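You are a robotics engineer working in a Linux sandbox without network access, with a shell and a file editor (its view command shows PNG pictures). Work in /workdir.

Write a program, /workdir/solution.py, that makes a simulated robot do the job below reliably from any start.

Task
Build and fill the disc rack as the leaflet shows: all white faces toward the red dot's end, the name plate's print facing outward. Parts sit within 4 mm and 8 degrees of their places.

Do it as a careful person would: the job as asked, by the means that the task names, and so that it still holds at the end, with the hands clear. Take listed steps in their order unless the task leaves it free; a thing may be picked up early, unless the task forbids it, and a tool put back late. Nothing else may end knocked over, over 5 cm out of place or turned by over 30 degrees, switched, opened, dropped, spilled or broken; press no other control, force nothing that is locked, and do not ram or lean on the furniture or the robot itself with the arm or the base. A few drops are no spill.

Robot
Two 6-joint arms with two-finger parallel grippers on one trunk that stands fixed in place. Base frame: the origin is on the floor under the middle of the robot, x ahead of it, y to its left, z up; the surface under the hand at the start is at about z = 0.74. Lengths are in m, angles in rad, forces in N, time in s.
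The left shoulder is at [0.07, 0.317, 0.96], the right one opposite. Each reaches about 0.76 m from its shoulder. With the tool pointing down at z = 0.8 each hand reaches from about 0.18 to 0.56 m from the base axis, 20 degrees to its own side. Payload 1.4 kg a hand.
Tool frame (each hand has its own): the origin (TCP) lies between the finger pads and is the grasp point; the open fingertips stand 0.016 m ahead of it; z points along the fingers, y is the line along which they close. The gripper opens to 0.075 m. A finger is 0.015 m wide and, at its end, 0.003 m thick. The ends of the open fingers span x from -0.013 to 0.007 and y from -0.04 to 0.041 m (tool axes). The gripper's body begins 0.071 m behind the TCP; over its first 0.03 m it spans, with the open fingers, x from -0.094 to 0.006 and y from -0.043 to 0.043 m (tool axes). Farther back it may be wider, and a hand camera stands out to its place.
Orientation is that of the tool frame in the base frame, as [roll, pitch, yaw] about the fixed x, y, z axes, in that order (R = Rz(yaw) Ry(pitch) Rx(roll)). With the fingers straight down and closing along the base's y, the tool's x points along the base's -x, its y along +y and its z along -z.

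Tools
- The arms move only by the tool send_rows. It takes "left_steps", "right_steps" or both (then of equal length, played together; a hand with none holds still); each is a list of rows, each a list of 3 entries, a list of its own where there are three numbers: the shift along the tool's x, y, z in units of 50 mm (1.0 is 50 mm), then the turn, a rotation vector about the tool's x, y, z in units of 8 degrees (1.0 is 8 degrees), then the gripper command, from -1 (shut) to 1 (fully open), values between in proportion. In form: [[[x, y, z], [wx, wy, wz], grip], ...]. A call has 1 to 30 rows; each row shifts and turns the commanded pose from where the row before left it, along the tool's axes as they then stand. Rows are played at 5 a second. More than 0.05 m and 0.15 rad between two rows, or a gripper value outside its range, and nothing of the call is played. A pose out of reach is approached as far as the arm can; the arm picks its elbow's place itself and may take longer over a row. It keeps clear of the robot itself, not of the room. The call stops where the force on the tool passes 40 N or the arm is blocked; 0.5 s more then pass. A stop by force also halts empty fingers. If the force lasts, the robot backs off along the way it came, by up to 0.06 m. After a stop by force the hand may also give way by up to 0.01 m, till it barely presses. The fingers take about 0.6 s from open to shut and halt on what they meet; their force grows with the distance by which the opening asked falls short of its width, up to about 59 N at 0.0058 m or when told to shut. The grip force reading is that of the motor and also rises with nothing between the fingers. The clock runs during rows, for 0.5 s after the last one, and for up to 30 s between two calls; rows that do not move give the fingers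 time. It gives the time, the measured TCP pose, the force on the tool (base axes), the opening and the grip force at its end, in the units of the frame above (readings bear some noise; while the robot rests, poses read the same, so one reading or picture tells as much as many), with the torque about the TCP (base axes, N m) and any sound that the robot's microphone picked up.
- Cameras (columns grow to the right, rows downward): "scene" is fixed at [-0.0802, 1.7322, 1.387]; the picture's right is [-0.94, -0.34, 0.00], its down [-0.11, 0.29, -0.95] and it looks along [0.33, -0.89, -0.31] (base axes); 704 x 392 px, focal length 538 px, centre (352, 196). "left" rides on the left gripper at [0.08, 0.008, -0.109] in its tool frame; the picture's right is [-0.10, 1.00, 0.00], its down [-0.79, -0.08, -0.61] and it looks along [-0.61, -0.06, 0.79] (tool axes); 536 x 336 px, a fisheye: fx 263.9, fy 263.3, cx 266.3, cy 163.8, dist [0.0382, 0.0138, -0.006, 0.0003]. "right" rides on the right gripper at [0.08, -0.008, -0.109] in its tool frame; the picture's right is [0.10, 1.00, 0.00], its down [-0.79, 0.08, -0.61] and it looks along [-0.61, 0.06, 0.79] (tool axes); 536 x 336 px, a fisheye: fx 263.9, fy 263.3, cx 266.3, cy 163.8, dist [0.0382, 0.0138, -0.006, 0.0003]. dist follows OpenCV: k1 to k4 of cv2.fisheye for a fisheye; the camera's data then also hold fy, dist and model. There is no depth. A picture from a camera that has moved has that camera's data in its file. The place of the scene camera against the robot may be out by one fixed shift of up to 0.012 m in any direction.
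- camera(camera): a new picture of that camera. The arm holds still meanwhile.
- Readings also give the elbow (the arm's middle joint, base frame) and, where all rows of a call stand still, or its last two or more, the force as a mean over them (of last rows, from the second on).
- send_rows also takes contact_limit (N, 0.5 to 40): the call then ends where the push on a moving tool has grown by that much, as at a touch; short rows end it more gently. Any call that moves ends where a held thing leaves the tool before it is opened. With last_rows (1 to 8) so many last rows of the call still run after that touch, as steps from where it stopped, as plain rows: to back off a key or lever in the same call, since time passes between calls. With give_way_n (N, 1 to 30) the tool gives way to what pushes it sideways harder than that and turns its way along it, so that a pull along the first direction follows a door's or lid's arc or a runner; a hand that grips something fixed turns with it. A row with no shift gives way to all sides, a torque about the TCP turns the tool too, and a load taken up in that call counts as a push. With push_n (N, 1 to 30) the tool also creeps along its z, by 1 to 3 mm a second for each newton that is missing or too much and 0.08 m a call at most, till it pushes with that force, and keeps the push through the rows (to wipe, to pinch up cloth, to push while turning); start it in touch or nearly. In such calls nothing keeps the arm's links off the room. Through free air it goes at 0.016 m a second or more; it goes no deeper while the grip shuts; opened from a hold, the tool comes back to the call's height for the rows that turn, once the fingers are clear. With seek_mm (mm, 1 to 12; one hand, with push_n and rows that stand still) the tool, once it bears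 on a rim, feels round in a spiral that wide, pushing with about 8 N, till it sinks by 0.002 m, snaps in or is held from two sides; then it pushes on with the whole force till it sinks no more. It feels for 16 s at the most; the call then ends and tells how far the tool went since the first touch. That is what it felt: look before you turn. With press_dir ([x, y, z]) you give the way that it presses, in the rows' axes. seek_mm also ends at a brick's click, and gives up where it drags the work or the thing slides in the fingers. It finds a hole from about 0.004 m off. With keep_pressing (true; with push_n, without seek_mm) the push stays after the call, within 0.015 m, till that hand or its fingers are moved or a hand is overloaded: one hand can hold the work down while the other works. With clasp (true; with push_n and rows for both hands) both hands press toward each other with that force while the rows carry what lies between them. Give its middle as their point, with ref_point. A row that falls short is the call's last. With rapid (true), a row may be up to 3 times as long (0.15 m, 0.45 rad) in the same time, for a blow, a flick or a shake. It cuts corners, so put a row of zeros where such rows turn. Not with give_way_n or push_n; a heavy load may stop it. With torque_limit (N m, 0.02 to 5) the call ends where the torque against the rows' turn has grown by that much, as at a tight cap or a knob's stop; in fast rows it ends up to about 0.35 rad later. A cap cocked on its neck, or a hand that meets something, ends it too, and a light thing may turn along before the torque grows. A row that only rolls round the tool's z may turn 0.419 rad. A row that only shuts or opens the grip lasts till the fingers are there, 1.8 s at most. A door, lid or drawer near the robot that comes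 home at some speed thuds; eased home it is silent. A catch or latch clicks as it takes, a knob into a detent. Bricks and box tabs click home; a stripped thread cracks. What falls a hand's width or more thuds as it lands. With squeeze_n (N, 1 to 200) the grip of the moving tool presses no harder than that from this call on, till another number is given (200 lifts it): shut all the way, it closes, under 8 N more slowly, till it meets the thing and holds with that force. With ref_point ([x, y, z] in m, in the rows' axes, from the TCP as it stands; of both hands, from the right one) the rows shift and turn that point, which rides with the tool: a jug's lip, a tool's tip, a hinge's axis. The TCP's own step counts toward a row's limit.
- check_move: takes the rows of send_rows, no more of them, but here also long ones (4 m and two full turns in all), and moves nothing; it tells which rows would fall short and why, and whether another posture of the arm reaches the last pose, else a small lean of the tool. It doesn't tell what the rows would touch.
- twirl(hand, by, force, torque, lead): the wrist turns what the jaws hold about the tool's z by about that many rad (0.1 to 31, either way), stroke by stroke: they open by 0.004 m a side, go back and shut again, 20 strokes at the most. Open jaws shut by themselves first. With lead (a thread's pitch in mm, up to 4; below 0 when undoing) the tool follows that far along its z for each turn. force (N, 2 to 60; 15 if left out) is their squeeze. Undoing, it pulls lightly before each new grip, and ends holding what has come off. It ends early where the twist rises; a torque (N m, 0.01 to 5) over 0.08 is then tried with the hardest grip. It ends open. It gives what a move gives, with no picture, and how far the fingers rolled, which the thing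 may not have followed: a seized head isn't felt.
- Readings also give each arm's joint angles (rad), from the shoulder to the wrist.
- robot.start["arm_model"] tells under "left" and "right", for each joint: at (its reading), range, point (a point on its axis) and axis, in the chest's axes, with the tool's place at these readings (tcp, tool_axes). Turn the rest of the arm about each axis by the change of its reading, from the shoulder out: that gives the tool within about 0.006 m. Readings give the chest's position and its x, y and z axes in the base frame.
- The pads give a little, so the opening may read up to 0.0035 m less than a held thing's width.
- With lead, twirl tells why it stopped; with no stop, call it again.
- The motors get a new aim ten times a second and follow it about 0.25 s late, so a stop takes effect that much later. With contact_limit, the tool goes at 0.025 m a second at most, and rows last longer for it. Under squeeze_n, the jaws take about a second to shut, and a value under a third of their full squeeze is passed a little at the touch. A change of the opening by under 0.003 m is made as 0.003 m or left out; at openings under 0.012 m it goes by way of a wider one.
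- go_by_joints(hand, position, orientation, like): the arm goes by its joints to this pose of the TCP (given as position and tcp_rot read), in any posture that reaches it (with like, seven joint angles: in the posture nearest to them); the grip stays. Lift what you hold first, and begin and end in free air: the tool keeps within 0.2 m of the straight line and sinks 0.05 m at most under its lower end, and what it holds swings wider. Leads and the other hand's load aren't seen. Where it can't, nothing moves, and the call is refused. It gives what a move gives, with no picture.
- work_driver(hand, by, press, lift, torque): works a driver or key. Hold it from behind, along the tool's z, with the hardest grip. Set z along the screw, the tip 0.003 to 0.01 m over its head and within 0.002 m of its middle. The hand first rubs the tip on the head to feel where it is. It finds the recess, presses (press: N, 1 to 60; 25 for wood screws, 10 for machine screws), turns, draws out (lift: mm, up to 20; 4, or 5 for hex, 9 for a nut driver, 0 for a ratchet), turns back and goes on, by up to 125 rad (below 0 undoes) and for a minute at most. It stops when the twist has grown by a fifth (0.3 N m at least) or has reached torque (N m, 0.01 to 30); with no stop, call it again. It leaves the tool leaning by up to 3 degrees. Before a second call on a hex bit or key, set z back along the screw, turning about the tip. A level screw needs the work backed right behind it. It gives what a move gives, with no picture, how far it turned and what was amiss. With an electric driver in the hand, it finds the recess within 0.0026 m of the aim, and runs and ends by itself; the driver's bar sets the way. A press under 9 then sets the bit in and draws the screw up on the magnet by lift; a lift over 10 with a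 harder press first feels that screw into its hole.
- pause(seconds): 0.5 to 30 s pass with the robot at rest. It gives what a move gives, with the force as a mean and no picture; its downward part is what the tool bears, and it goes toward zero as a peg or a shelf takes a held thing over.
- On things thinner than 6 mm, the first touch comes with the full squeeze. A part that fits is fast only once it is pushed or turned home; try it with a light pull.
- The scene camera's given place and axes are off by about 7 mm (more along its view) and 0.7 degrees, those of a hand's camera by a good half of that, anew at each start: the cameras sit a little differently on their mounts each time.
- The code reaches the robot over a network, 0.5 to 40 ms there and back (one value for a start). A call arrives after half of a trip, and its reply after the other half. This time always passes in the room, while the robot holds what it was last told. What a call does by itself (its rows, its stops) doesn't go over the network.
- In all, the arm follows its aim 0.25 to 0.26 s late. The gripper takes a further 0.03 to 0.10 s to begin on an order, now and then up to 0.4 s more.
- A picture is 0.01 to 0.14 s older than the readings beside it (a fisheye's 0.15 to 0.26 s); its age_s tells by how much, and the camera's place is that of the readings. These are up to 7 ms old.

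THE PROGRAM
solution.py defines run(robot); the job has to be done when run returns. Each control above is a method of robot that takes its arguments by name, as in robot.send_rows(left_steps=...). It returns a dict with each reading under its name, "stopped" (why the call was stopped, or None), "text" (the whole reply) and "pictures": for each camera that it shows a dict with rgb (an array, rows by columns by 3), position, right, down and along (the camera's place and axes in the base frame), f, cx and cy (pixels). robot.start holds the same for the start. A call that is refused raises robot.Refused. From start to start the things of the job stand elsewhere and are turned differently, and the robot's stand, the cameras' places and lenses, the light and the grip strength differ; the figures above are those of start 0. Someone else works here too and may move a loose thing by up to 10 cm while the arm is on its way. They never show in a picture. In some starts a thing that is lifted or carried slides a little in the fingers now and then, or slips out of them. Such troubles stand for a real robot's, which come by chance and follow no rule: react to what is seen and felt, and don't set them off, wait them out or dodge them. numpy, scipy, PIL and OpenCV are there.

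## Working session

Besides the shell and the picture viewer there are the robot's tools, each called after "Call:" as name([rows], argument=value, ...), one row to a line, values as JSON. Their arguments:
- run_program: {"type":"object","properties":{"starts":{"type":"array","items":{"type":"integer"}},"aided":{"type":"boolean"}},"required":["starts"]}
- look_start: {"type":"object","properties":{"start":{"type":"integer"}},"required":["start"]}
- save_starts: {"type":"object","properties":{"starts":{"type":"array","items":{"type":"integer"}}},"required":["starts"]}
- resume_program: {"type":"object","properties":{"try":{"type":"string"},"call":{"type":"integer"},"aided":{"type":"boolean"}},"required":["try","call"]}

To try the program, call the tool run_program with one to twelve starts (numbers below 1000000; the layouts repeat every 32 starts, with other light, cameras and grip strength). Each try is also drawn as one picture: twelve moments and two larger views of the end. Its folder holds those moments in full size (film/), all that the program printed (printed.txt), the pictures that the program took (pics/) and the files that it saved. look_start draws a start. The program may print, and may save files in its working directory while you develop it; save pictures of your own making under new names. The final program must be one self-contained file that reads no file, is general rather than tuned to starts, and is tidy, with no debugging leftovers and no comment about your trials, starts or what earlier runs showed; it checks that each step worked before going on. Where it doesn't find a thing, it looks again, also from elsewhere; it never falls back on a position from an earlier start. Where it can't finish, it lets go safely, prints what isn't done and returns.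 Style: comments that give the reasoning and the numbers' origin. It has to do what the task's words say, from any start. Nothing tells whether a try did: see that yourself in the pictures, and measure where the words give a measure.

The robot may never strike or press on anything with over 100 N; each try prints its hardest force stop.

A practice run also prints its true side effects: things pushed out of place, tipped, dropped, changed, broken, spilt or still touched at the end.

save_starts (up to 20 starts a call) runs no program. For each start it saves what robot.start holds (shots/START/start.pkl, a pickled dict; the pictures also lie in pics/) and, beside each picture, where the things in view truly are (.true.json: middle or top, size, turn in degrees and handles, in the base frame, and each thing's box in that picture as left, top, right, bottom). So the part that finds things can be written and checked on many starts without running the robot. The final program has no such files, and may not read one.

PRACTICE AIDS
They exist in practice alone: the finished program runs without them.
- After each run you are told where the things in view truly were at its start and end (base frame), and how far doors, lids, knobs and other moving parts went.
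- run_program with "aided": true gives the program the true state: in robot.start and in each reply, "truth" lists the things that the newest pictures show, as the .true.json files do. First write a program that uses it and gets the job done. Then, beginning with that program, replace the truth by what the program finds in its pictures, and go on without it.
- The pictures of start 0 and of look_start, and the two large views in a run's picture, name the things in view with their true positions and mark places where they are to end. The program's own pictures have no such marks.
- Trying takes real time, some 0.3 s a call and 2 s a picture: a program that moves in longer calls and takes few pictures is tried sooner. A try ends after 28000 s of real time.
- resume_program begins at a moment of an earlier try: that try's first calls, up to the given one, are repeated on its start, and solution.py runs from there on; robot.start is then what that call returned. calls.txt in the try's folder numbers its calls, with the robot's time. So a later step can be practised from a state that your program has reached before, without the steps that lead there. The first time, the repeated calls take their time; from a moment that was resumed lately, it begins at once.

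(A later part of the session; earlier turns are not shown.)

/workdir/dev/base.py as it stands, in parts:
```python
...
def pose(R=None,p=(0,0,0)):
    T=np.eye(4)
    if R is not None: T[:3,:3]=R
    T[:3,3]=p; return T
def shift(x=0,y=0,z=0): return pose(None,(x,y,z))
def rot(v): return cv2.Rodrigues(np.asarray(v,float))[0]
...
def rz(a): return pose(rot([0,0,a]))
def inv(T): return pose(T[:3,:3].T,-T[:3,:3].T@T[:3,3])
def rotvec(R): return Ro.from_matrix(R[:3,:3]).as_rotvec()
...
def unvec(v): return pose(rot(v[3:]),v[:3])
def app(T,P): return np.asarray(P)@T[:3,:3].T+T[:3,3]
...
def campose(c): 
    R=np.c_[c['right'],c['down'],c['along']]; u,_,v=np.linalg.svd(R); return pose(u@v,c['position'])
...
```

View /workdir/v/a.png

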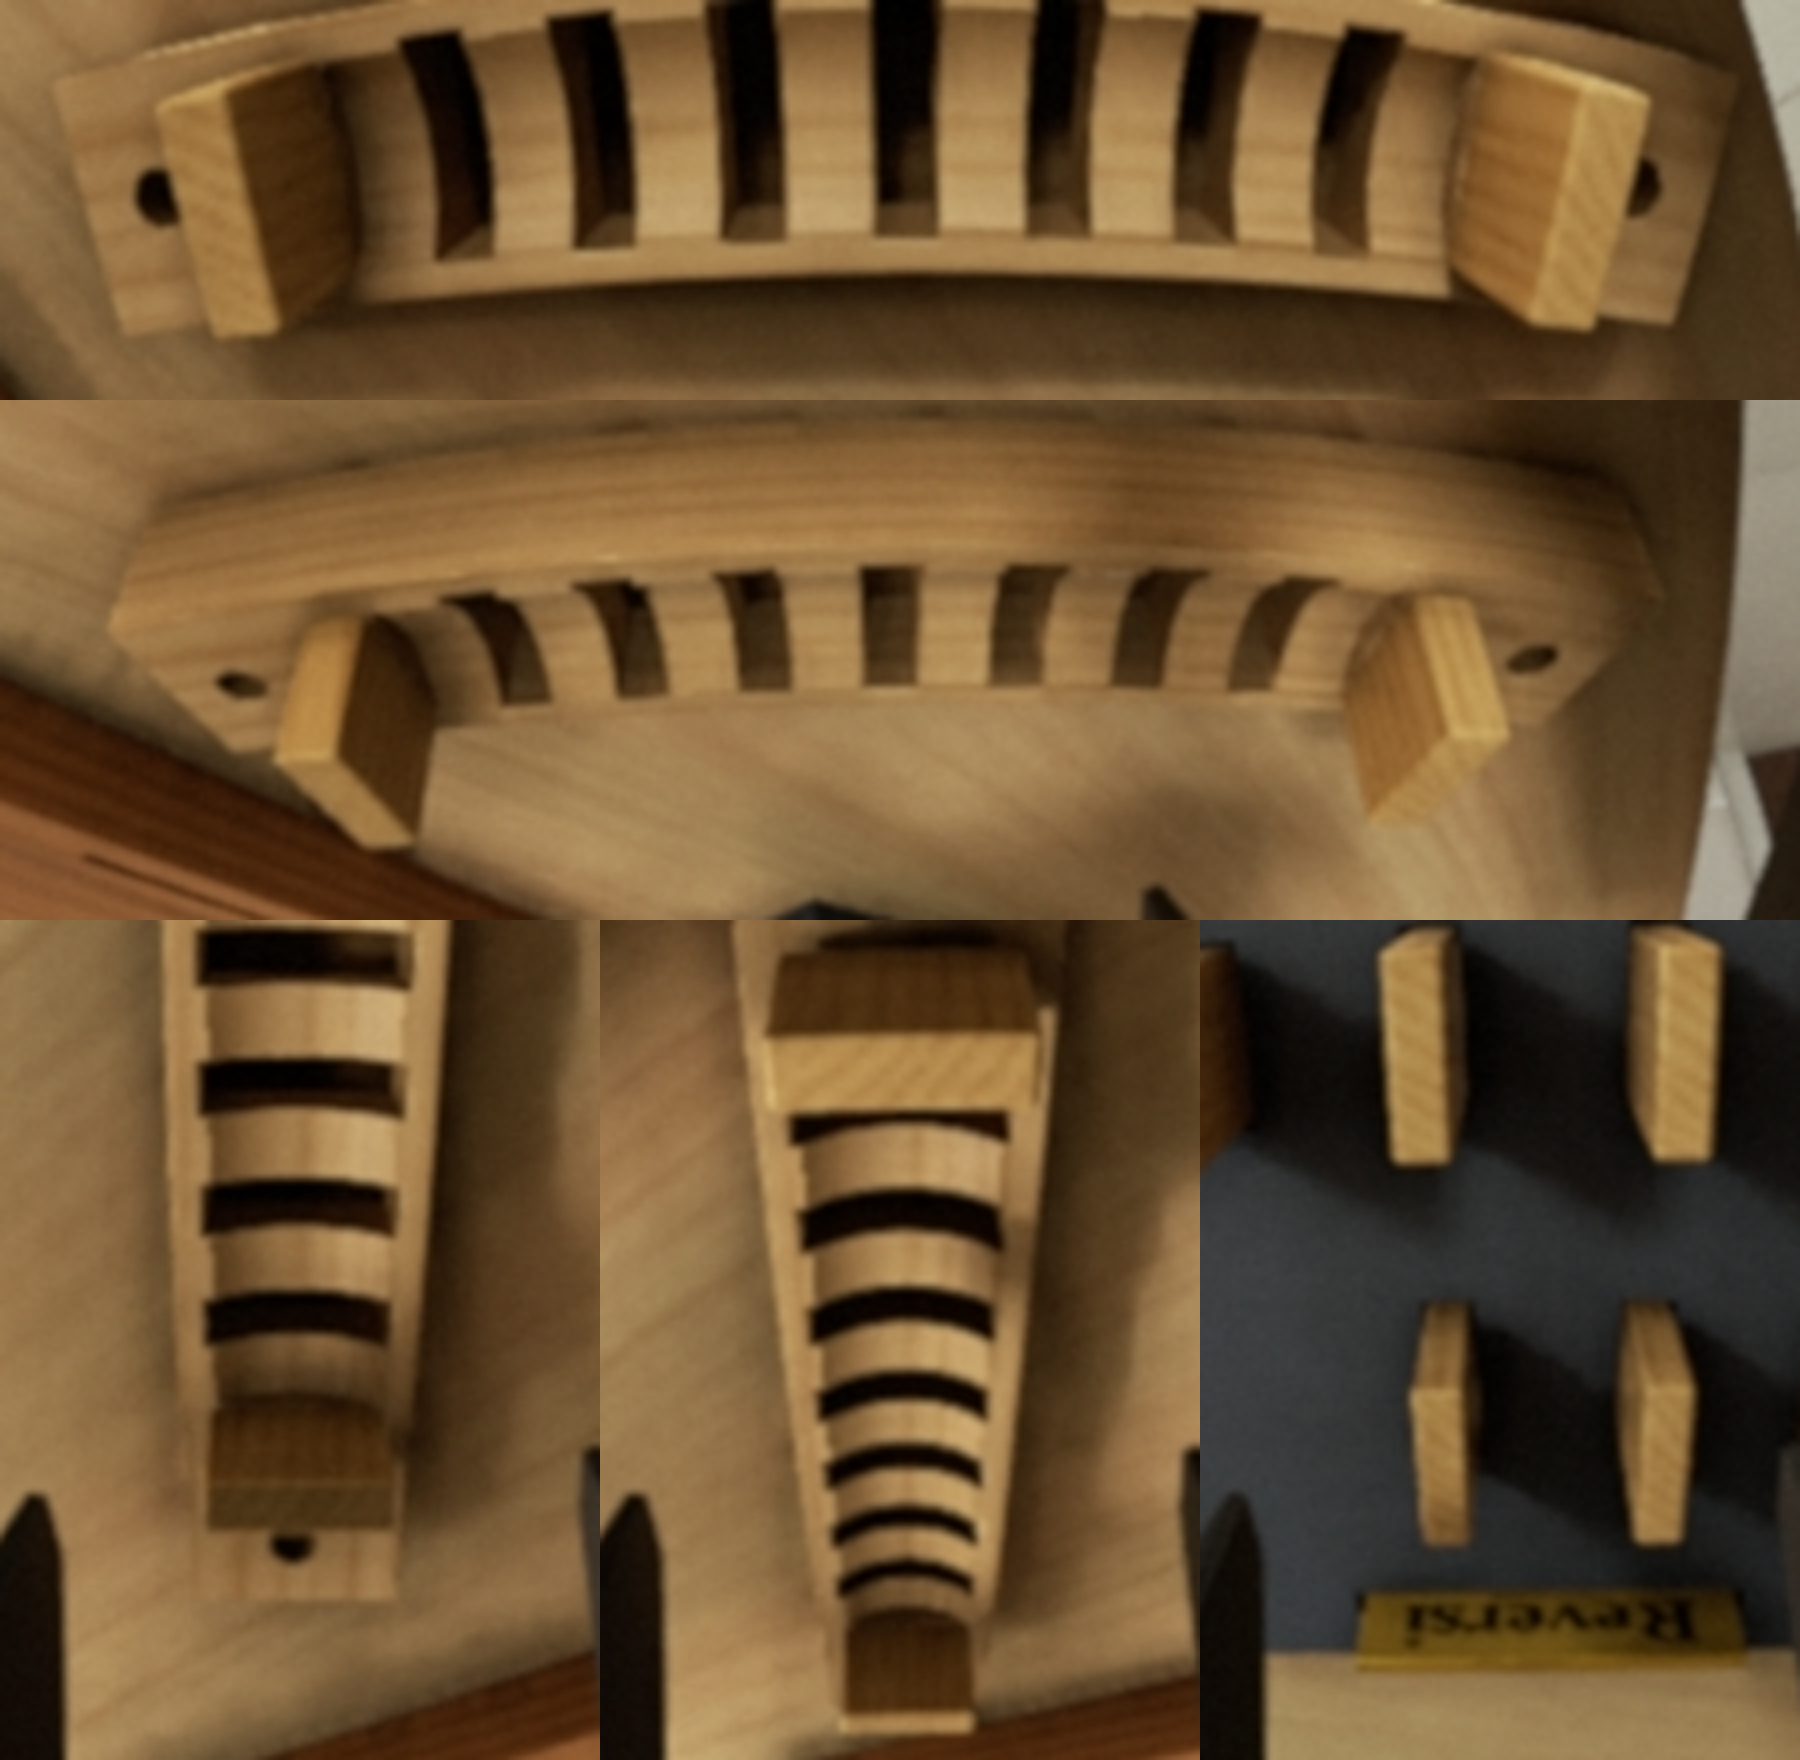

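View /workdir/v/m.png

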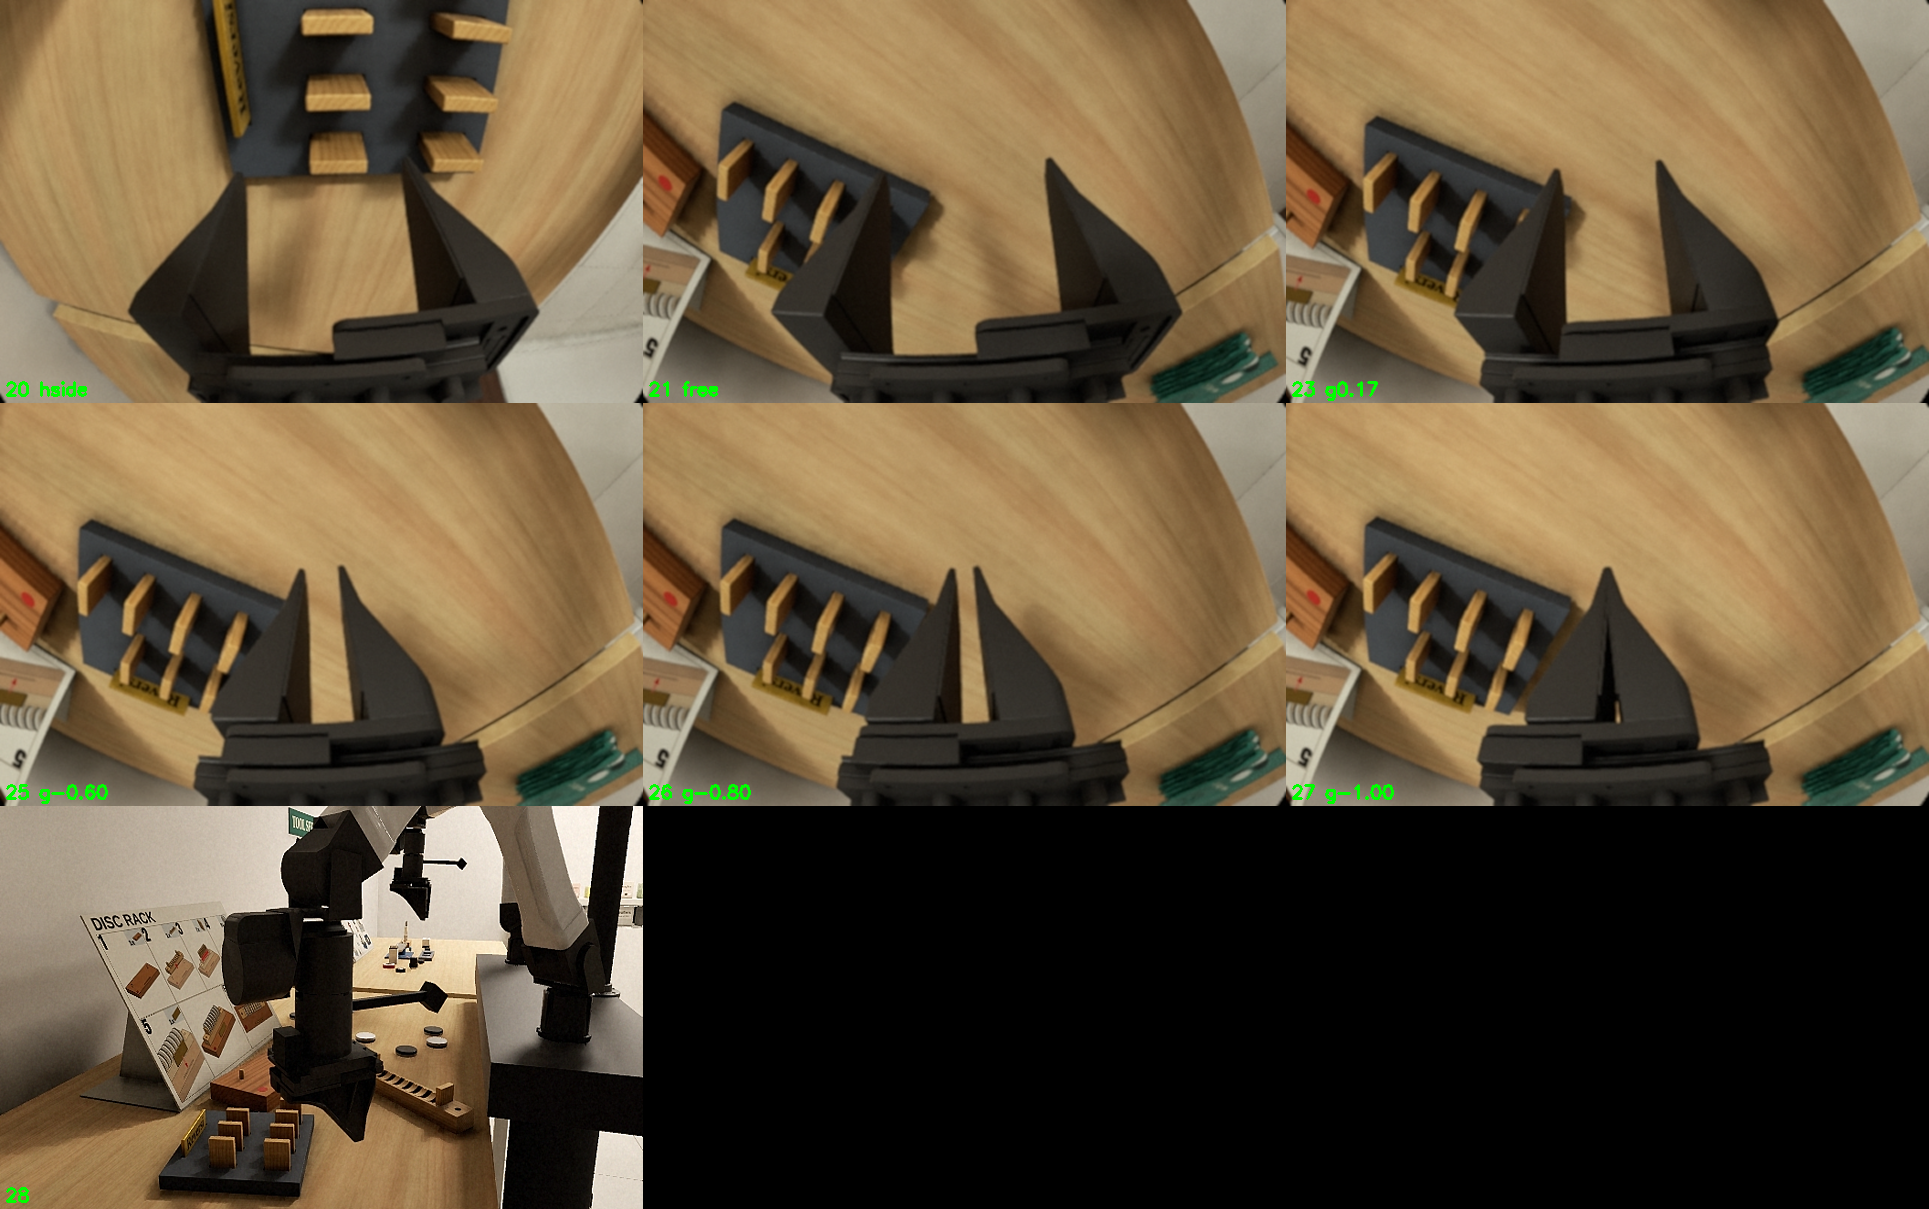

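```bash
cd /workdir
cat > dev/vis0.py <<'E'
from base import *
from scipy.ndimage import map_coordinates
K0=np.array([263.9,263.3,266.3,163.8,0.0382,0.0138,-0.006,0.0003])
def proj(P,K=K0):
    r=np.hypot(P[...,0],P[...,1])+1e-12; t=np.arctan2(r,P[...,2]); s=t*t
    d=t*(1+s*(K[4]+s*(K[5]+s*(K[6]+s*K[7]))))/r
    return np.stack([K[0]*d*P[...,0]+K[2],K[1]*d*P[...,1]+K[3]],-1)
def rays(uv,K=K0):
    m=(np.asarray(uv,float)-K[2:4])/K[:2]; d=np.linalg.norm(m,axis=-1)+1e-12; t=d.copy()
    for _ in range(8):
        s=t*t; t=d/(1+s*(K[4]+s*(K[5]+s*(K[6]+s*K[7]))))
    return np.concatenate([m*(np.sin(t)/d)[...,None],np.cos(t)[...,None]],-1)
def seg(a,b,n,o=(0,0,0)):
    a=np.array(a,float);b=np.array(b,float); t=(np.arange(n)+1)/(n+1)
    return np.c_[a+t[:,None]*(b-a),np.tile((b-a)/np.linalg.norm(b-a),(n,1)),np.tile(o,(n,1))]
def rect(cx,cy,hx,hy,z,nx,ny,dark=0):
    return np.vstack([seg((cx-hx,cy+s*hy,z),(cx+hx,cy+s*hy,z),nx,(0,s*dark,0)) for s in(-1,1)]+[seg((cx+s*hx,cy-hy,z),(cx+s*hx,cy+hy,z),ny,(s*dark,0,0)) for s in(-1,1)])
def posts(cx,cy,hx,hy,z0,z1,n): return np.vstack([seg((cx+a*hx,cy+b*hy,z0),(cx+a*hx,cy+b*hy,z1),n) for a in(-1,1) for b in(-1,1)])
def circ(cx,cy,z,r,n,dark=0):
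    a=np.arange(n)*2*np.pi/n; c=np.cos(a);s=np.sin(a);o=0*a
    return np.c_[cx+r*c,cy+r*s,z+o,-s,c,o,dark*c,dark*s,o]
def hidden(P,eye,boxes):
    h=np.zeros(len(P),bool); d=eye-P; d[abs(d)<1e-9]=1e-9
    for lo,hi in boxes:
        a=(np.array(lo)+2e-4-P)/d;b=(np.array(hi)-2e-4-P)/d
        h|=np.maximum(np.minimum(a,b).max(1),0)<np.minimum(np.maximum(a,b).min(1),1)
    return h
def box(cx,cy,hx,hy,z0,z1): return ((cx-hx,cy-hy,z0),(cx+hx,cy+hy,z1))
G=dict(pH=.028,sy=-.04,sl=.0405,sw=.0025,px=.103,py=.02,pr=.0035,dx=-.122,dy=-.035,dr=.008,
  rH=.022,pitch=.021,kw=.0045,kl=.0155,cR=.0225,cz=.016,ex=.085,et=.005,ew=.017,hx=.103,hr=.004,
  hH=.016,hx0=-.075,hx1=.075,hy0=-.035,hy1=.135,row=.066,ply=.12,plx=-.018,dp=.036)
def plinth(g,eye):
    E=[rect(0,0,.14,.055,g['pH'],50,20),rect(0,0,.14,.055,0,50,20),posts(0,0,.14,.055,0,g['pH'],5),rect(0,g['sy'],g['sl'],g['sw'],g['pH'],25,2,1),circ(g['dx'],g['dy'],g['pH'],g['dr'],20)]
    for s in(-1,1):
        c=np.array([s*g['px'],g['py'],0]); n=np.cross(eye-c,[0,0,1]); n*=g['pr']/np.linalg.norm(n)
        E+=[seg(c+k*n+[0,0,g['pH']],c+k*n+[0,0,.041],5) for k in(-1,1)]
    return np.vstack(E),[box(0,0,.14,.055,0,g['pH'])]
def rail(g,eye):
    H=g['rH'];E=[rect(0,0,.118,.02,H,40,8),posts(0,0,.118,.02,0,H,4)];B=[box(0,s*.0178,.118,.0022,0,H) for s in(-1,1)]+[box(s*.1,0,.018,.02,0,H) for s in(-1,1)]
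    for s in(-1,1):
        E+=[rect(s*g['ex'],0,g['et'],g['ew'],.048,3,8),posts(s*g['ex'],0,g['et'],g['ew'],H,.048,6),circ(s*g['hx'],0,H,g['hr'],12,1)];B+=[box(s*g['ex'],0,g['et'],g['ew'],0,.048)]
    for k in range(-3,4):
        x=k*g['pitch']
        for s in(-1,1):
            y=np.linspace(-.013,.013,9); w=np.sqrt(g['cR']**2-y*y);o=0*y
            E+=[np.c_[x+s*g['kw']+o,y,g['cz']+g['cR']-w,o,w/g['cR'],y/g['cR'],s+o,o,o],seg((x-g['kw'],s*g['kl'],H),(x+g['kw'],s*g['kl'],H),3,(0,s,0))]
    return np.vstack(E),B
def holder(g,eye):
    c=((g['hx0']+g['hx1'])/2,(g['hy0']+g['hy1'])/2,(g['hx1']-g['hx0'])/2,(g['hy1']-g['hy0'])/2)
    E=[rect(*c,g['hH'],25,25,1),rect(*c,0,25,25,1)];B=[box(*c,0,g['hH'])]
    for i in range(7):
        x=(i%4-1.5)*g['dp'];y=i//4*g['row']
        E+=[rect(x,y,.004,.015,.048,2,6),posts(x,y,.004,.015,.018,.048,5)];B+=[box(x,y,.004,.015,0,.048)]
    c=(g['plx'],g['ply'],.04,.002);E+=[rect(*c,.036,12,1),posts(*c,.018,.036,4)];B+=[box(*c,0,.036)]
    return np.vstack(E),B
def chans(rgb,s=0.6):
    f=cv2.GaussianBlur(rgb.astype(np.float32),(0,0),s); l=np.log(f+12); y=f@np.float32([.4,.45,.15])
    return np.dstack([y,3*(l[...,0]-l[...,1]),1*(l[...,1]-l[...,2])])
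def gmask(rgb):
    m=(rgb.max(2)<75)&(rgb[...,0].astype(int)-rgb[...,2]<30); m[:120]=0; m[300:,150:420]=1
    m=cv2.morphologyEx(m.astype(np.uint8),cv2.MORPH_OPEN,np.ones((3,3))); n,l=cv2.connectedComponents(m)
    return cv2.dilate((l==l[320,280]).astype(np.uint8),np.ones((11,11)))>0
def view(E,C,K=K0):
    uv=proj(app(C,E[:,:3]),K); t=proj(app(C,E[:,:3]+1e-4*E[:,3:6]),K)-uv; n=np.c_[-t[:,1],t[:,0]]; n/=np.linalg.norm(n,axis=1)[:,None]+1e-12
    o=((proj(app(C,E[:,:3]+1e-4*E[:,6:9]),K)-uv)*n).sum(1); n[o<0]*=-1
    return uv,n
def usable(E,B,C,mask,K=K0):
    uv,n=view(E,C,K); ok=~hidden(E[:,:3],inv(C)[:3,3],B)&(uv>4).all(1)&(uv<[531,331]).all(1)
    i=np.clip(uv.round().astype(int),0,[535,335]); return ok&~mask[i[:,1],i[:,0]]
def profile(ch,uv,n,dark,R,st=.5):
    s=np.arange(-R-1,R+1.01,st); p=(uv[:,None]+s[None,:,None]*n[:,None]).astype(np.float32); t=np.c_[n[:,1],-n[:,0]].astype(np.float32)[:,None]
    v=sum(cv2.remap(ch,p[...,0]+k*t[...,0],p[...,1]+k*t[...,1],cv2.INTER_CUBIC,borderMode=cv2.BORDER_REPLICATE) for k in(-1,0,1))/3
    g=(v[:,2:]-v[:,:-2])/(2*st); g[...,0]/=v[...,0].mean(1)[:,None]+12
    return s[1:-1],np.where(dark[:,None],np.maximum(g[...,0],0),np.linalg.norm(g,axis=2))
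def match(ch,uv,n,dark,R):
    s,m=profile(ch,uv,n,dark,R); c=m[:,1:-1]; pk=(c>=m[:,:-2])&(c>m[:,2:])&(c>.03)
    sc=pk*c*np.exp(-.5*(s[1:-1]/(.7*R))**2); j=sc.argmax(1)+1; i=np.arange(len(m))
    a,b,d=m[i,j-1],m[i,j],m[i,j+1]
    return s[j]+.5*.5*(a-d)/np.minimum(a-2*b+d,-1e-9)*(sc.max(1)>0),np.minimum(b/.12,1)*(sc.max(1)>0)
def coarse(rgb,E,B,C,mask,R=36):
    ok=usable(E,B,C,mask*False); E=E[ok]; ch=chans(rgb,1.3); ch[...,0]=np.log(ch[...,0]+12)
    gx=cv2.Sobel(ch,-1,1,0)/8;gy=cv2.Sobel(ch,-1,0,1)/8; gx[mask]=0;gy[mask]=0
    gx=np.pad(gx,((80,80),(80,80),(0,0)));gy=np.pad(gy,((80,80),(80,80),(0,0)))
    S=np.mgrid[-R:R+1:2,-R:R+1:2].reshape(2,-1).T; best=(-1,); dark=E[:,6:9].any(1)
    Rs=Ro.from_rotvec(np.c_[S/264,0*S[:,0]]).as_matrix()
    for a in(-4,-2,0,2,4):
      for dz in(-.008,0,.008):
        C1=shift(z=dz)@rz(a*D)@C; uv,n=view(E,C1); p=np.clip(proj(np.einsum('sij,nj->sni',Rs,app(C1,E[:,:3]))).round().astype(int)+80,0,[695,495])
        g=gx[p[...,1],p[...,0]]*n[:,:1]+gy[p[...,1],p[...,0]]*n[:,1:]
        sc=np.minimum(np.where(dark,np.maximum(g[...,0],0),np.linalg.norm(g,axis=2)),.12).sum(1); i=sc.argmax()
        if sc[i]>best[0]: best=(sc[i],pose(Rs[i])@C1)
    return best[1]
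def fine(ch,mod,g,C,mask,K=K0,Rs=(5,4,3,2,2)):
    for R in Rs:
        E,B=mod(g,inv(C)[:3,3]); ok=usable(E,B,C,mask,K); idx=np.nonzero(ok)[0]; E=E[ok]; uv,n=view(E,C,K); d,w=match(ch,uv,n,E[:,6:9].any(1),R)
        J=np.stack([((proj(app(unvec(e*1e-5)@C,E[:,:3]),K)-uv)*n).sum(1)/1e-5 for e in np.eye(6)],1); x=np.zeros(6)
        for _ in range(6):
            W=w/(1+((d-J@x)/(.25*R))**2); x=np.linalg.solve(J.T@(J*W[:,None])+np.diag([1e4]*3+[1e2]*3),J.T@(W*d))
        C=unvec(x)@C
    return C,dict(idx=idx,tgt=uv+n*d[:,None],n=n,w=w,res=d-J@x,uv=uv)
def draw(rgb,m,s=2):
    im=cv2.resize(rgb[:,:,::-1],None,fx=s,fy=s,interpolation=cv2.INTER_CUBIC).copy()
    for u,w,r in zip(m['uv'],m['w'],m['res']): cv2.circle(im,tuple(((u+.5)*s*16-8).astype(int)),16,(0,255,0) if w>0 and abs(r)<.7 else (255,0,255),-1,cv2.LINE_AA,4)
    return im
def mont(ims,n,f='/workdir/v/m.png'):
    ims=list(ims)
    while len(ims)%n: ims.append(ims[0]*0)
    cv2.imwrite(f,np.vstack([np.hstack(ims[i:i+n]) for i in range(0,len(ims),n)]))
def ortho(rgb,C,x0,x1,y0,y1,z,res,K=K0):
    X,Y=np.meshgrid(np.arange(x0,x1,res),np.arange(y1,y0,-res)); uv=proj(app(C,np.dstack([X,Y,X*0+z])),K).astype(np.float32)
    return cv2.remap(rgb,uv[...,0],uv[...,1],cv2.INTER_CUBIC)
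E
cat > dev/g1.py <<'E'
from vis0 import *
L=pickle.load(open('../runs/005_start1/log.pkl','rb'))
mask=gmask(L[1]['pic']['rgb'])
P0=shift(.491,.236,.74)@rz(-102*D);P1=shift(.5,.252,.74)@rz(-102*D);R0=shift(.28,.29,.74)@rz(-37*D);H0=shift(.4105,.493,.74)@rz(-79*D)
jobs=[(i,plinth,P0) for i in(0,1,2,4)]+[(i,plinth,P1) for i in(6,7,9,10)]+[(i,rail,R0) for i in(11,12,13,14,15,16)]+[(i,holder,H0) for i in(0,17,18,19,20,21)]
ims=[];out=[]
for i,mod,T in jobs:
    c=L[i]['pic'];C0=inv(campose(c))@T; E,B=mod(G,inv(C0)[:3,3]); C=coarse(c['rgb'],E,B,C0,mask); C,m=fine(chans(c['rgb']),mod,G,C,mask)
    ims.append(draw(c['rgb'],m,1)); out.append((i,mod.__name__,C,T)); W=T@inv(C);W0=campose(c)
    print(i,mod.__name__,(W[:3,3]-W0[:3,3])*1e3,rotvec(W@inv(W0))/D,np.mean((m['w']>0)&(abs(m['res'])<.7)).round(2))
pickle.dump(out,open('g1.pkl','wb'));mont([i[:240] for i in ims],4)
E
cd dev; time python3 g1.py
```

```text
0 plinth [-1.7925 -0.1473  4.4494] [-0.0672  0.7635  4.3878] 0.6
1 plinth [  6.1046 -13.0846   4.4404] [1.2437 2.3932 5.5248] 0.62
2 plinth [ 1.154  -1.8203  5.9846] [-0.7219  1.0584  3.6141] 0.5
4 plinth [-7.858  -5.0494 -5.3869] [-0.3219 -0.0831  4.5647] 0.6
6 plinth [ 0.6908 -9.0953 -2.8574] [-1.1789  1.652   5.1265] 0.7
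7 plinth [28.1931 -7.3099 -5.2646] [1.9467 5.4911 2.572 ] 0.61
9 plinth [24.0729 -3.7495 -2.9062] [0.9817 5.6387 2.7682] 0.63
10 plinth [ 6.0056 -7.5699  1.3549] [-0.1201  2.8868  5.9746] 0.5
11 rail [20.7863  7.7134 14.6603] [-4.3724  3.432   2.7539] 0.62
12 rail [0.5965 9.2938 9.1643] [-7.3632 -1.9713  2.9263] 0.39
13 rail [ 9.3149 -1.8601  2.7866] [-1.9668  0.7578  4.5844] 0.67
14 rail [ 7.3787 -7.6902 10.9921] [-4.7776  0.2854  3.6924] 0.59
15 rail [-9.6194 -2.3653  9.4948] [-0.0103 -0.4404  4.1484] 0.52
16 rail [-7.7097 -2.1543  2.7671] [-1.0362  0.984   4.2209] 0.58
0 holder [-8.8472 -4.6226 -5.9772] [ 0.8875 -0.7785  4.4193] 0.52
17 holder [  2.8952 -14.9041  -3.6933] [1.0696 0.5529 2.9654] 0.55
18 holder [-5.0504 -7.0885  2.2129] [-0.242  -0.4331  4.2832] 0.66
19 holder [ 3.2418 -9.4017  1.3285] [-2.3367  1.9487  3.8269] 0.67
20 holder [10.4091  1.3111 -1.5771] [-0.1808 -0.0924  3.8315] 0.7
21 holder [ 2.5124 15.1981 -7.9489] [ 2.486  -3.1644  8.0948] 0.34
real	0m19.246s
user	0m18.117s
sys	0m1.121s
```

View /workdir/v/m.png

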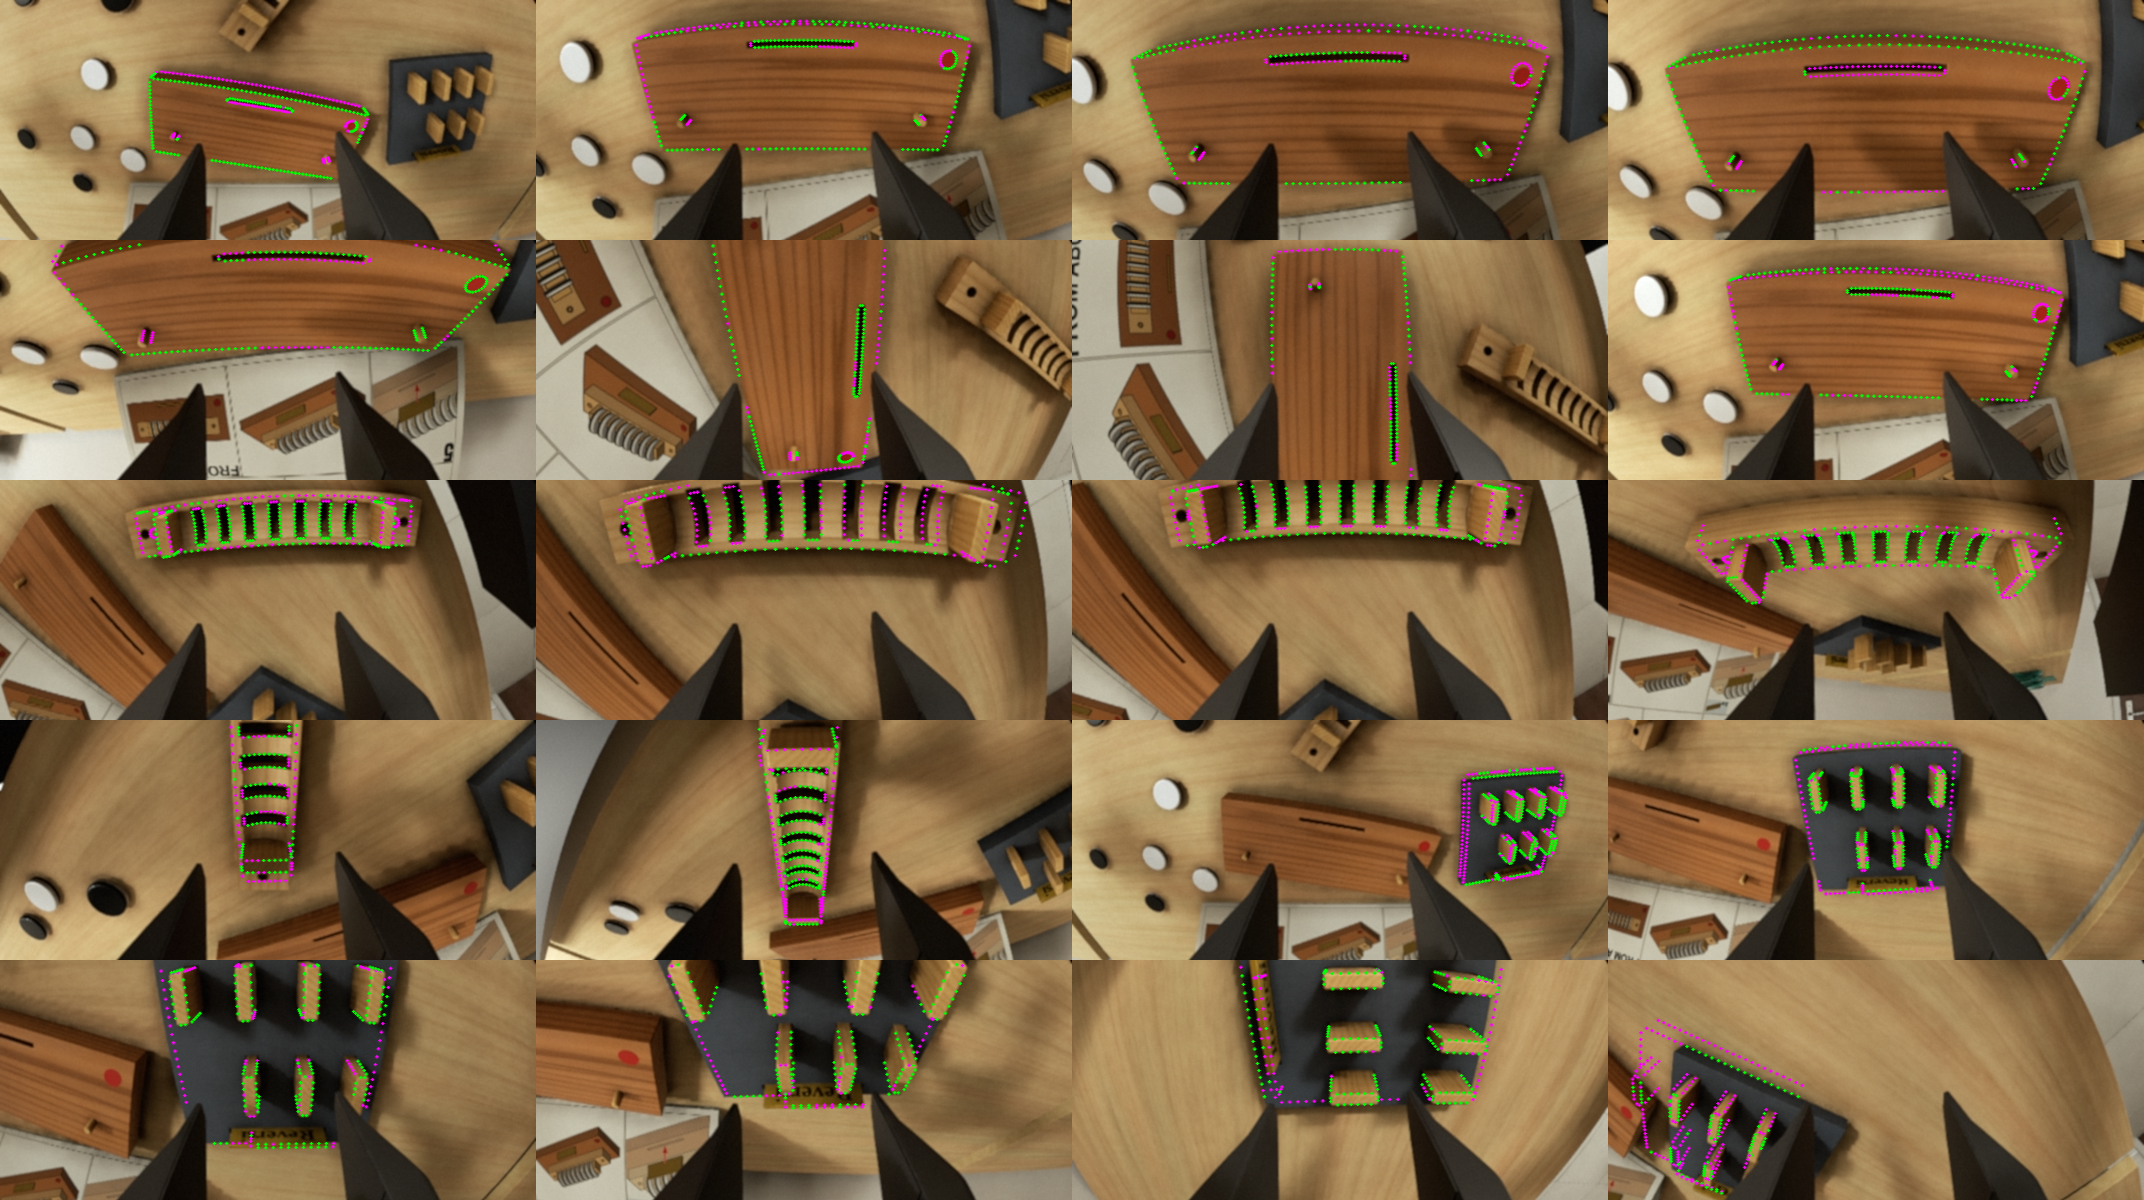

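```bash
cd /workdir/dev; python3 - <<'E'
import json,glob,numpy as np
from base import *
A=[]
for s in range(22):
    th={}
    for f in glob.glob(f'../shots/{s}/pics/*.true.json'):
        for t in json.load(open(f))['things']: th[(t['name'],tuple(t['centre']))]=t
    dv=np.array([t['centre'][:2] for t in th.values() if t['name']=='divider']); pl=[t for t in th.values() if t['name']=='name plate'][0]
    R=rot([0,0,pl['yaw']*D])[:2,:2]; p=np.vstack([dv,pl['centre'][:2]])@R; p-=p[:7].mean(0); p=p[np.lexsort((p[:,0],(p[:,1]/.03).round()))]; A.append(p-p[:4].mean(0))
print(np.mean(A,0)*1e3,np.std(A,0).max()*1e3)
E
cat > g2.py <<'E'
from vis0 import *
import vis0
def batch(items,g,keys,K,fitK=(),Rs=(8,6,5,4,3,3,2,2,2)):
    for R in Rs:
        n=len(keys)+len(fitK); H=np.zeros((n+6*len(items),)*2); b=np.zeros(len(H))
        for k,it in enumerate(items):
            it['C'],m=fine(it['ch'],it['mod'],g,it['C'],it['mask'],K,(R,R)); it['m']=m; C=it['C']; eye=inv(C)[:3,3]
            f=lambda g,C,K:((proj(app(C,it['mod'](g,eye)[0][m['idx'],:3]),K)-m['tgt'])*m['n']).sum(1)
            r=f(g,C,K); J=np.zeros((len(r),len(H)))
            for j,key in enumerate(keys): J[:,j]=(f({**g,key:g[key]+1e-5},C,K)-r)/1e-5
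            for j,kk in enumerate(fitK): J[:,len(keys)+j]=(f(g,C,K+1e-4*np.eye(8)[kk])-r)/1e-4
            for j,e in enumerate(np.eye(6)): J[:,n+6*k+j]=(f(g,unvec(e*1e-5)@C,K)-r)/1e-5
            W=m['w']/(1+(r/(.25*R))**2); H+=J.T@(J*W[:,None]); b-=J.T@(W*r)
        H+=np.diag([1e4]*len(keys)+[.01]*len(fitK)+[1]*(len(H)-n)); x=np.linalg.solve(H,b)
        for j,key in enumerate(keys): g[key]+=x[j]
        K=K.copy()
        for j,kk in enumerate(fitK): K[kk]+=x[len(keys)+j]
        for k,it in enumerate(items): it['C']=unvec(x[n+6*k:n+6*k+6])@it['C']
    sd=np.sqrt(np.diag(np.linalg.inv(H)))*.5
    print({k:(round(float(g[k])*1e3,2),round(float(s)*1e3,2)) for k,s in zip(keys,sd)},K,sd[len(keys):n])
    return K
if __name__=='__main__':
    L=pickle.load(open('../runs/005_start1/log.pkl','rb')); mask=gmask(L[1]['pic']['rgb'])
    G.update(pitch=.02,ex=.081,hx0=-.08,hx1=.08)
    items=[]
    for i,mod,C,T in pickle.load(open('g1.pkl','rb')):
        if i==21: continue
        mod=getattr(vis0,mod);c=L[i]['pic']
        if mod is rail:
            C0=inv(campose(c))@T; C0=inv(pose(rot([0,0,4*D])@campose(c)[:3,:3],c['position']))@T; C=coarse(c['rgb'],*mod(G,inv(C0)[:3,3]),C0,mask,14)
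        items.append(dict(i=i,mod=mod,C=C,T=T,ch=chans(c['rgb']),mask=mask))
    batch(items,G,list(G),K0)
    batch(items,G,list(G),K0,(0,1,2,3,4),(3,2,2,2))
    for it in items:
        W=it['T']@inv(it['C']);W0=campose(L[it['i']]['pic']);m=it['m']
        print(it['i'],it['mod'].__name__,(W[:3,3]-W0[:3,3])*1e3,rotvec(W@inv(W0))/D,np.mean((m['w']>0)&(abs(m['res'])<.7)).round(2))
    mont([draw(L[it['i']]['pic']['rgb'],it['m'],2)[:400] for it in items if it['i'] in(4,9,11,14,16,17,18,20)],2)
E
time python3 g2.py
```

```text
[[-53.9653  -0.0703]
 [-18.0026   0.0164]
 [ 18.0025  -0.021 ]
 [ 53.9654   0.075 ]
 [-54.0099  66.0268]
 [-17.9276  66.0167]
 [ 17.8655  65.9759]
 [  0.0019 120.0373]] 0.5302286885050352
{'pH': (23.97, 0.21), 'sy': (-41.85, 0.03), 'sl': (40.52, 0.08), 'sw': (2.16, 0.02), 'px': (103.62, 0.19), 'py': (17.48, 0.19), 'pr': (3.82, 0.05), 'dx': (-122.65, 0.09), 'dy': (-35.77, 0.07), 'dr': (7.32, 0.04), 'rH': (24.24, 0.11), 'pitch': (19.47, 0.02), 'kw': (4.07, 0.01), 'kl': (15.16, 0.03), 'cR': (22.15, 0.44), 'cz': (19.53, 0.1), 'ex': (78.7, 0.08), 'et': (5.02, 0.03), 'ew': (14.77, 0.03), 'hx': (103.88, 0.09), 'hr': (4.11, 0.05), 'hH': (14.53, 0.25), 'hx0': (-81.2, 0.25), 'hx1': (79.61, 0.2), 'hy0': (-31.11, 0.13), 'hy1': (135.23, 0.33), 'row': (65.61, 0.12), 'ply': (120.04, 0.22), 'plx': (-13.23, 0.13), 'dp': (35.84, 0.07)} [263.9    263.3    266.3    163.8      0.0382   0.0138  -0.006    0.0003] []
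{'pH': (25.08, 0.31), 'sy': (-41.83, 0.04), 'sl': (40.51, 0.08), 'sw': (2.16, 0.02), 'px': (103.71, 0.2), 'py': (17.65, 0.19), 'pr': (3.86, 0.05), 'dx': (-122.59, 0.09), 'dy': (-35.74, 0.07), 'dr': (7.32, 0.04), 'rH': (24.1, 0.11), 'pitch': (19.47, 0.02), 'kw': (4.07, 0.01), 'kl': (15.17, 0.03), 'cR': (22.1, 0.44), 'cz': (19.31, 0.11), 'ex': (78.56, 0.1), 'et': (5.01, 0.03), 'ew': (14.75, 0.04), 'hx': (103.86, 0.1), 'hr': (4.12, 0.05), 'hH': (14.67, 0.27), 'hx0': (-81.13, 0.25), 'hx1': (79.56, 0.2), 'hy0': (-30.97, 0.16), 'hy1': (135.07, 0.33), 'row': (65.62, 0.12), 'ply': (119.98, 0.22), 'plx': (-13.17, 0.13), 'dp': (35.86, 0.07)} [262.2592 260.6268 263.8708 163.6312   0.0412   0.0138  -0.006    0.0003] [0.5462 0.6287 0.8303 0.728  0.0011]
0 plinth [-1.8957  1.0105 -1.5759] [-0.7196  0.5249  4.1101] 0.96
1 plinth [-2.7463 -5.1743 -4.2865] [-0.6564 -0.0079  4.7027] 0.92
2 plinth [-3.5246 -6.7775  1.4938] [-0.3967  0.004   4.4282] 0.93
4 plinth [-8.1279 -6.6392 -9.7639] [-0.4938 -0.4149  4.3808] 0.96
6 plinth [ 0.4856 -1.8259 -6.6508] [-2.3228  1.4892  3.4605] 0.85
7 plinth [ 4.9784  0.5572 -6.5294] [ 0.0166 -1.7431  2.241 ] 0.91
9 plinth [ 9.6025 -1.9064 -5.5985] [0.4116 1.5655 3.3876] 0.95
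10 plinth [-2.2672 -7.9435 -6.0819] [-0.7835  0.76    6.1567] 0.91
11 rail [10.6627 -4.7821 -2.6803] [-0.4936 -0.2943  2.3468] 0.87
12 rail [ 8.2584 -5.5888  5.6765] [-1.1218 -0.0244  4.2742] 0.88
13 rail [ 9.4706 -2.7435 -8.0399] [-1.0451 -0.2392  4.3827] 0.9
14 rail [-5.3027  9.9565  1.0367] [-3.3025 -1.3869  2.8229] 0.59
15 rail [-11.9254  -7.474   -4.1765] [ 0.2925 -1.3394  6.1211] 0.87
16 rail [ -2.1813 -13.7612  -1.2986] [0.5222 0.654  4.5043] 0.83
0 holder [-6.2725 -2.4933  0.6392] [-0.4095  0.0188  4.028 ] 0.6
17 holder [ -2.3421 -10.4814  -7.7939] [-0.4689 -1.2227  2.6759] 0.61
18 holder [-3.8466 -7.6892  1.0151] [-0.4256 -0.3548  4.0637] 0.75
19 holder [ 4.8117 -9.0696  1.3583] [-2.6795  2.3798  3.3804] 0.69
20 holder [ 9.5412  2.8624 -2.4041] [-0.4809 -0.6775  3.5296] 0.81
real	0m14.673s
user	0m27.487s
sys	0m0.125s
```

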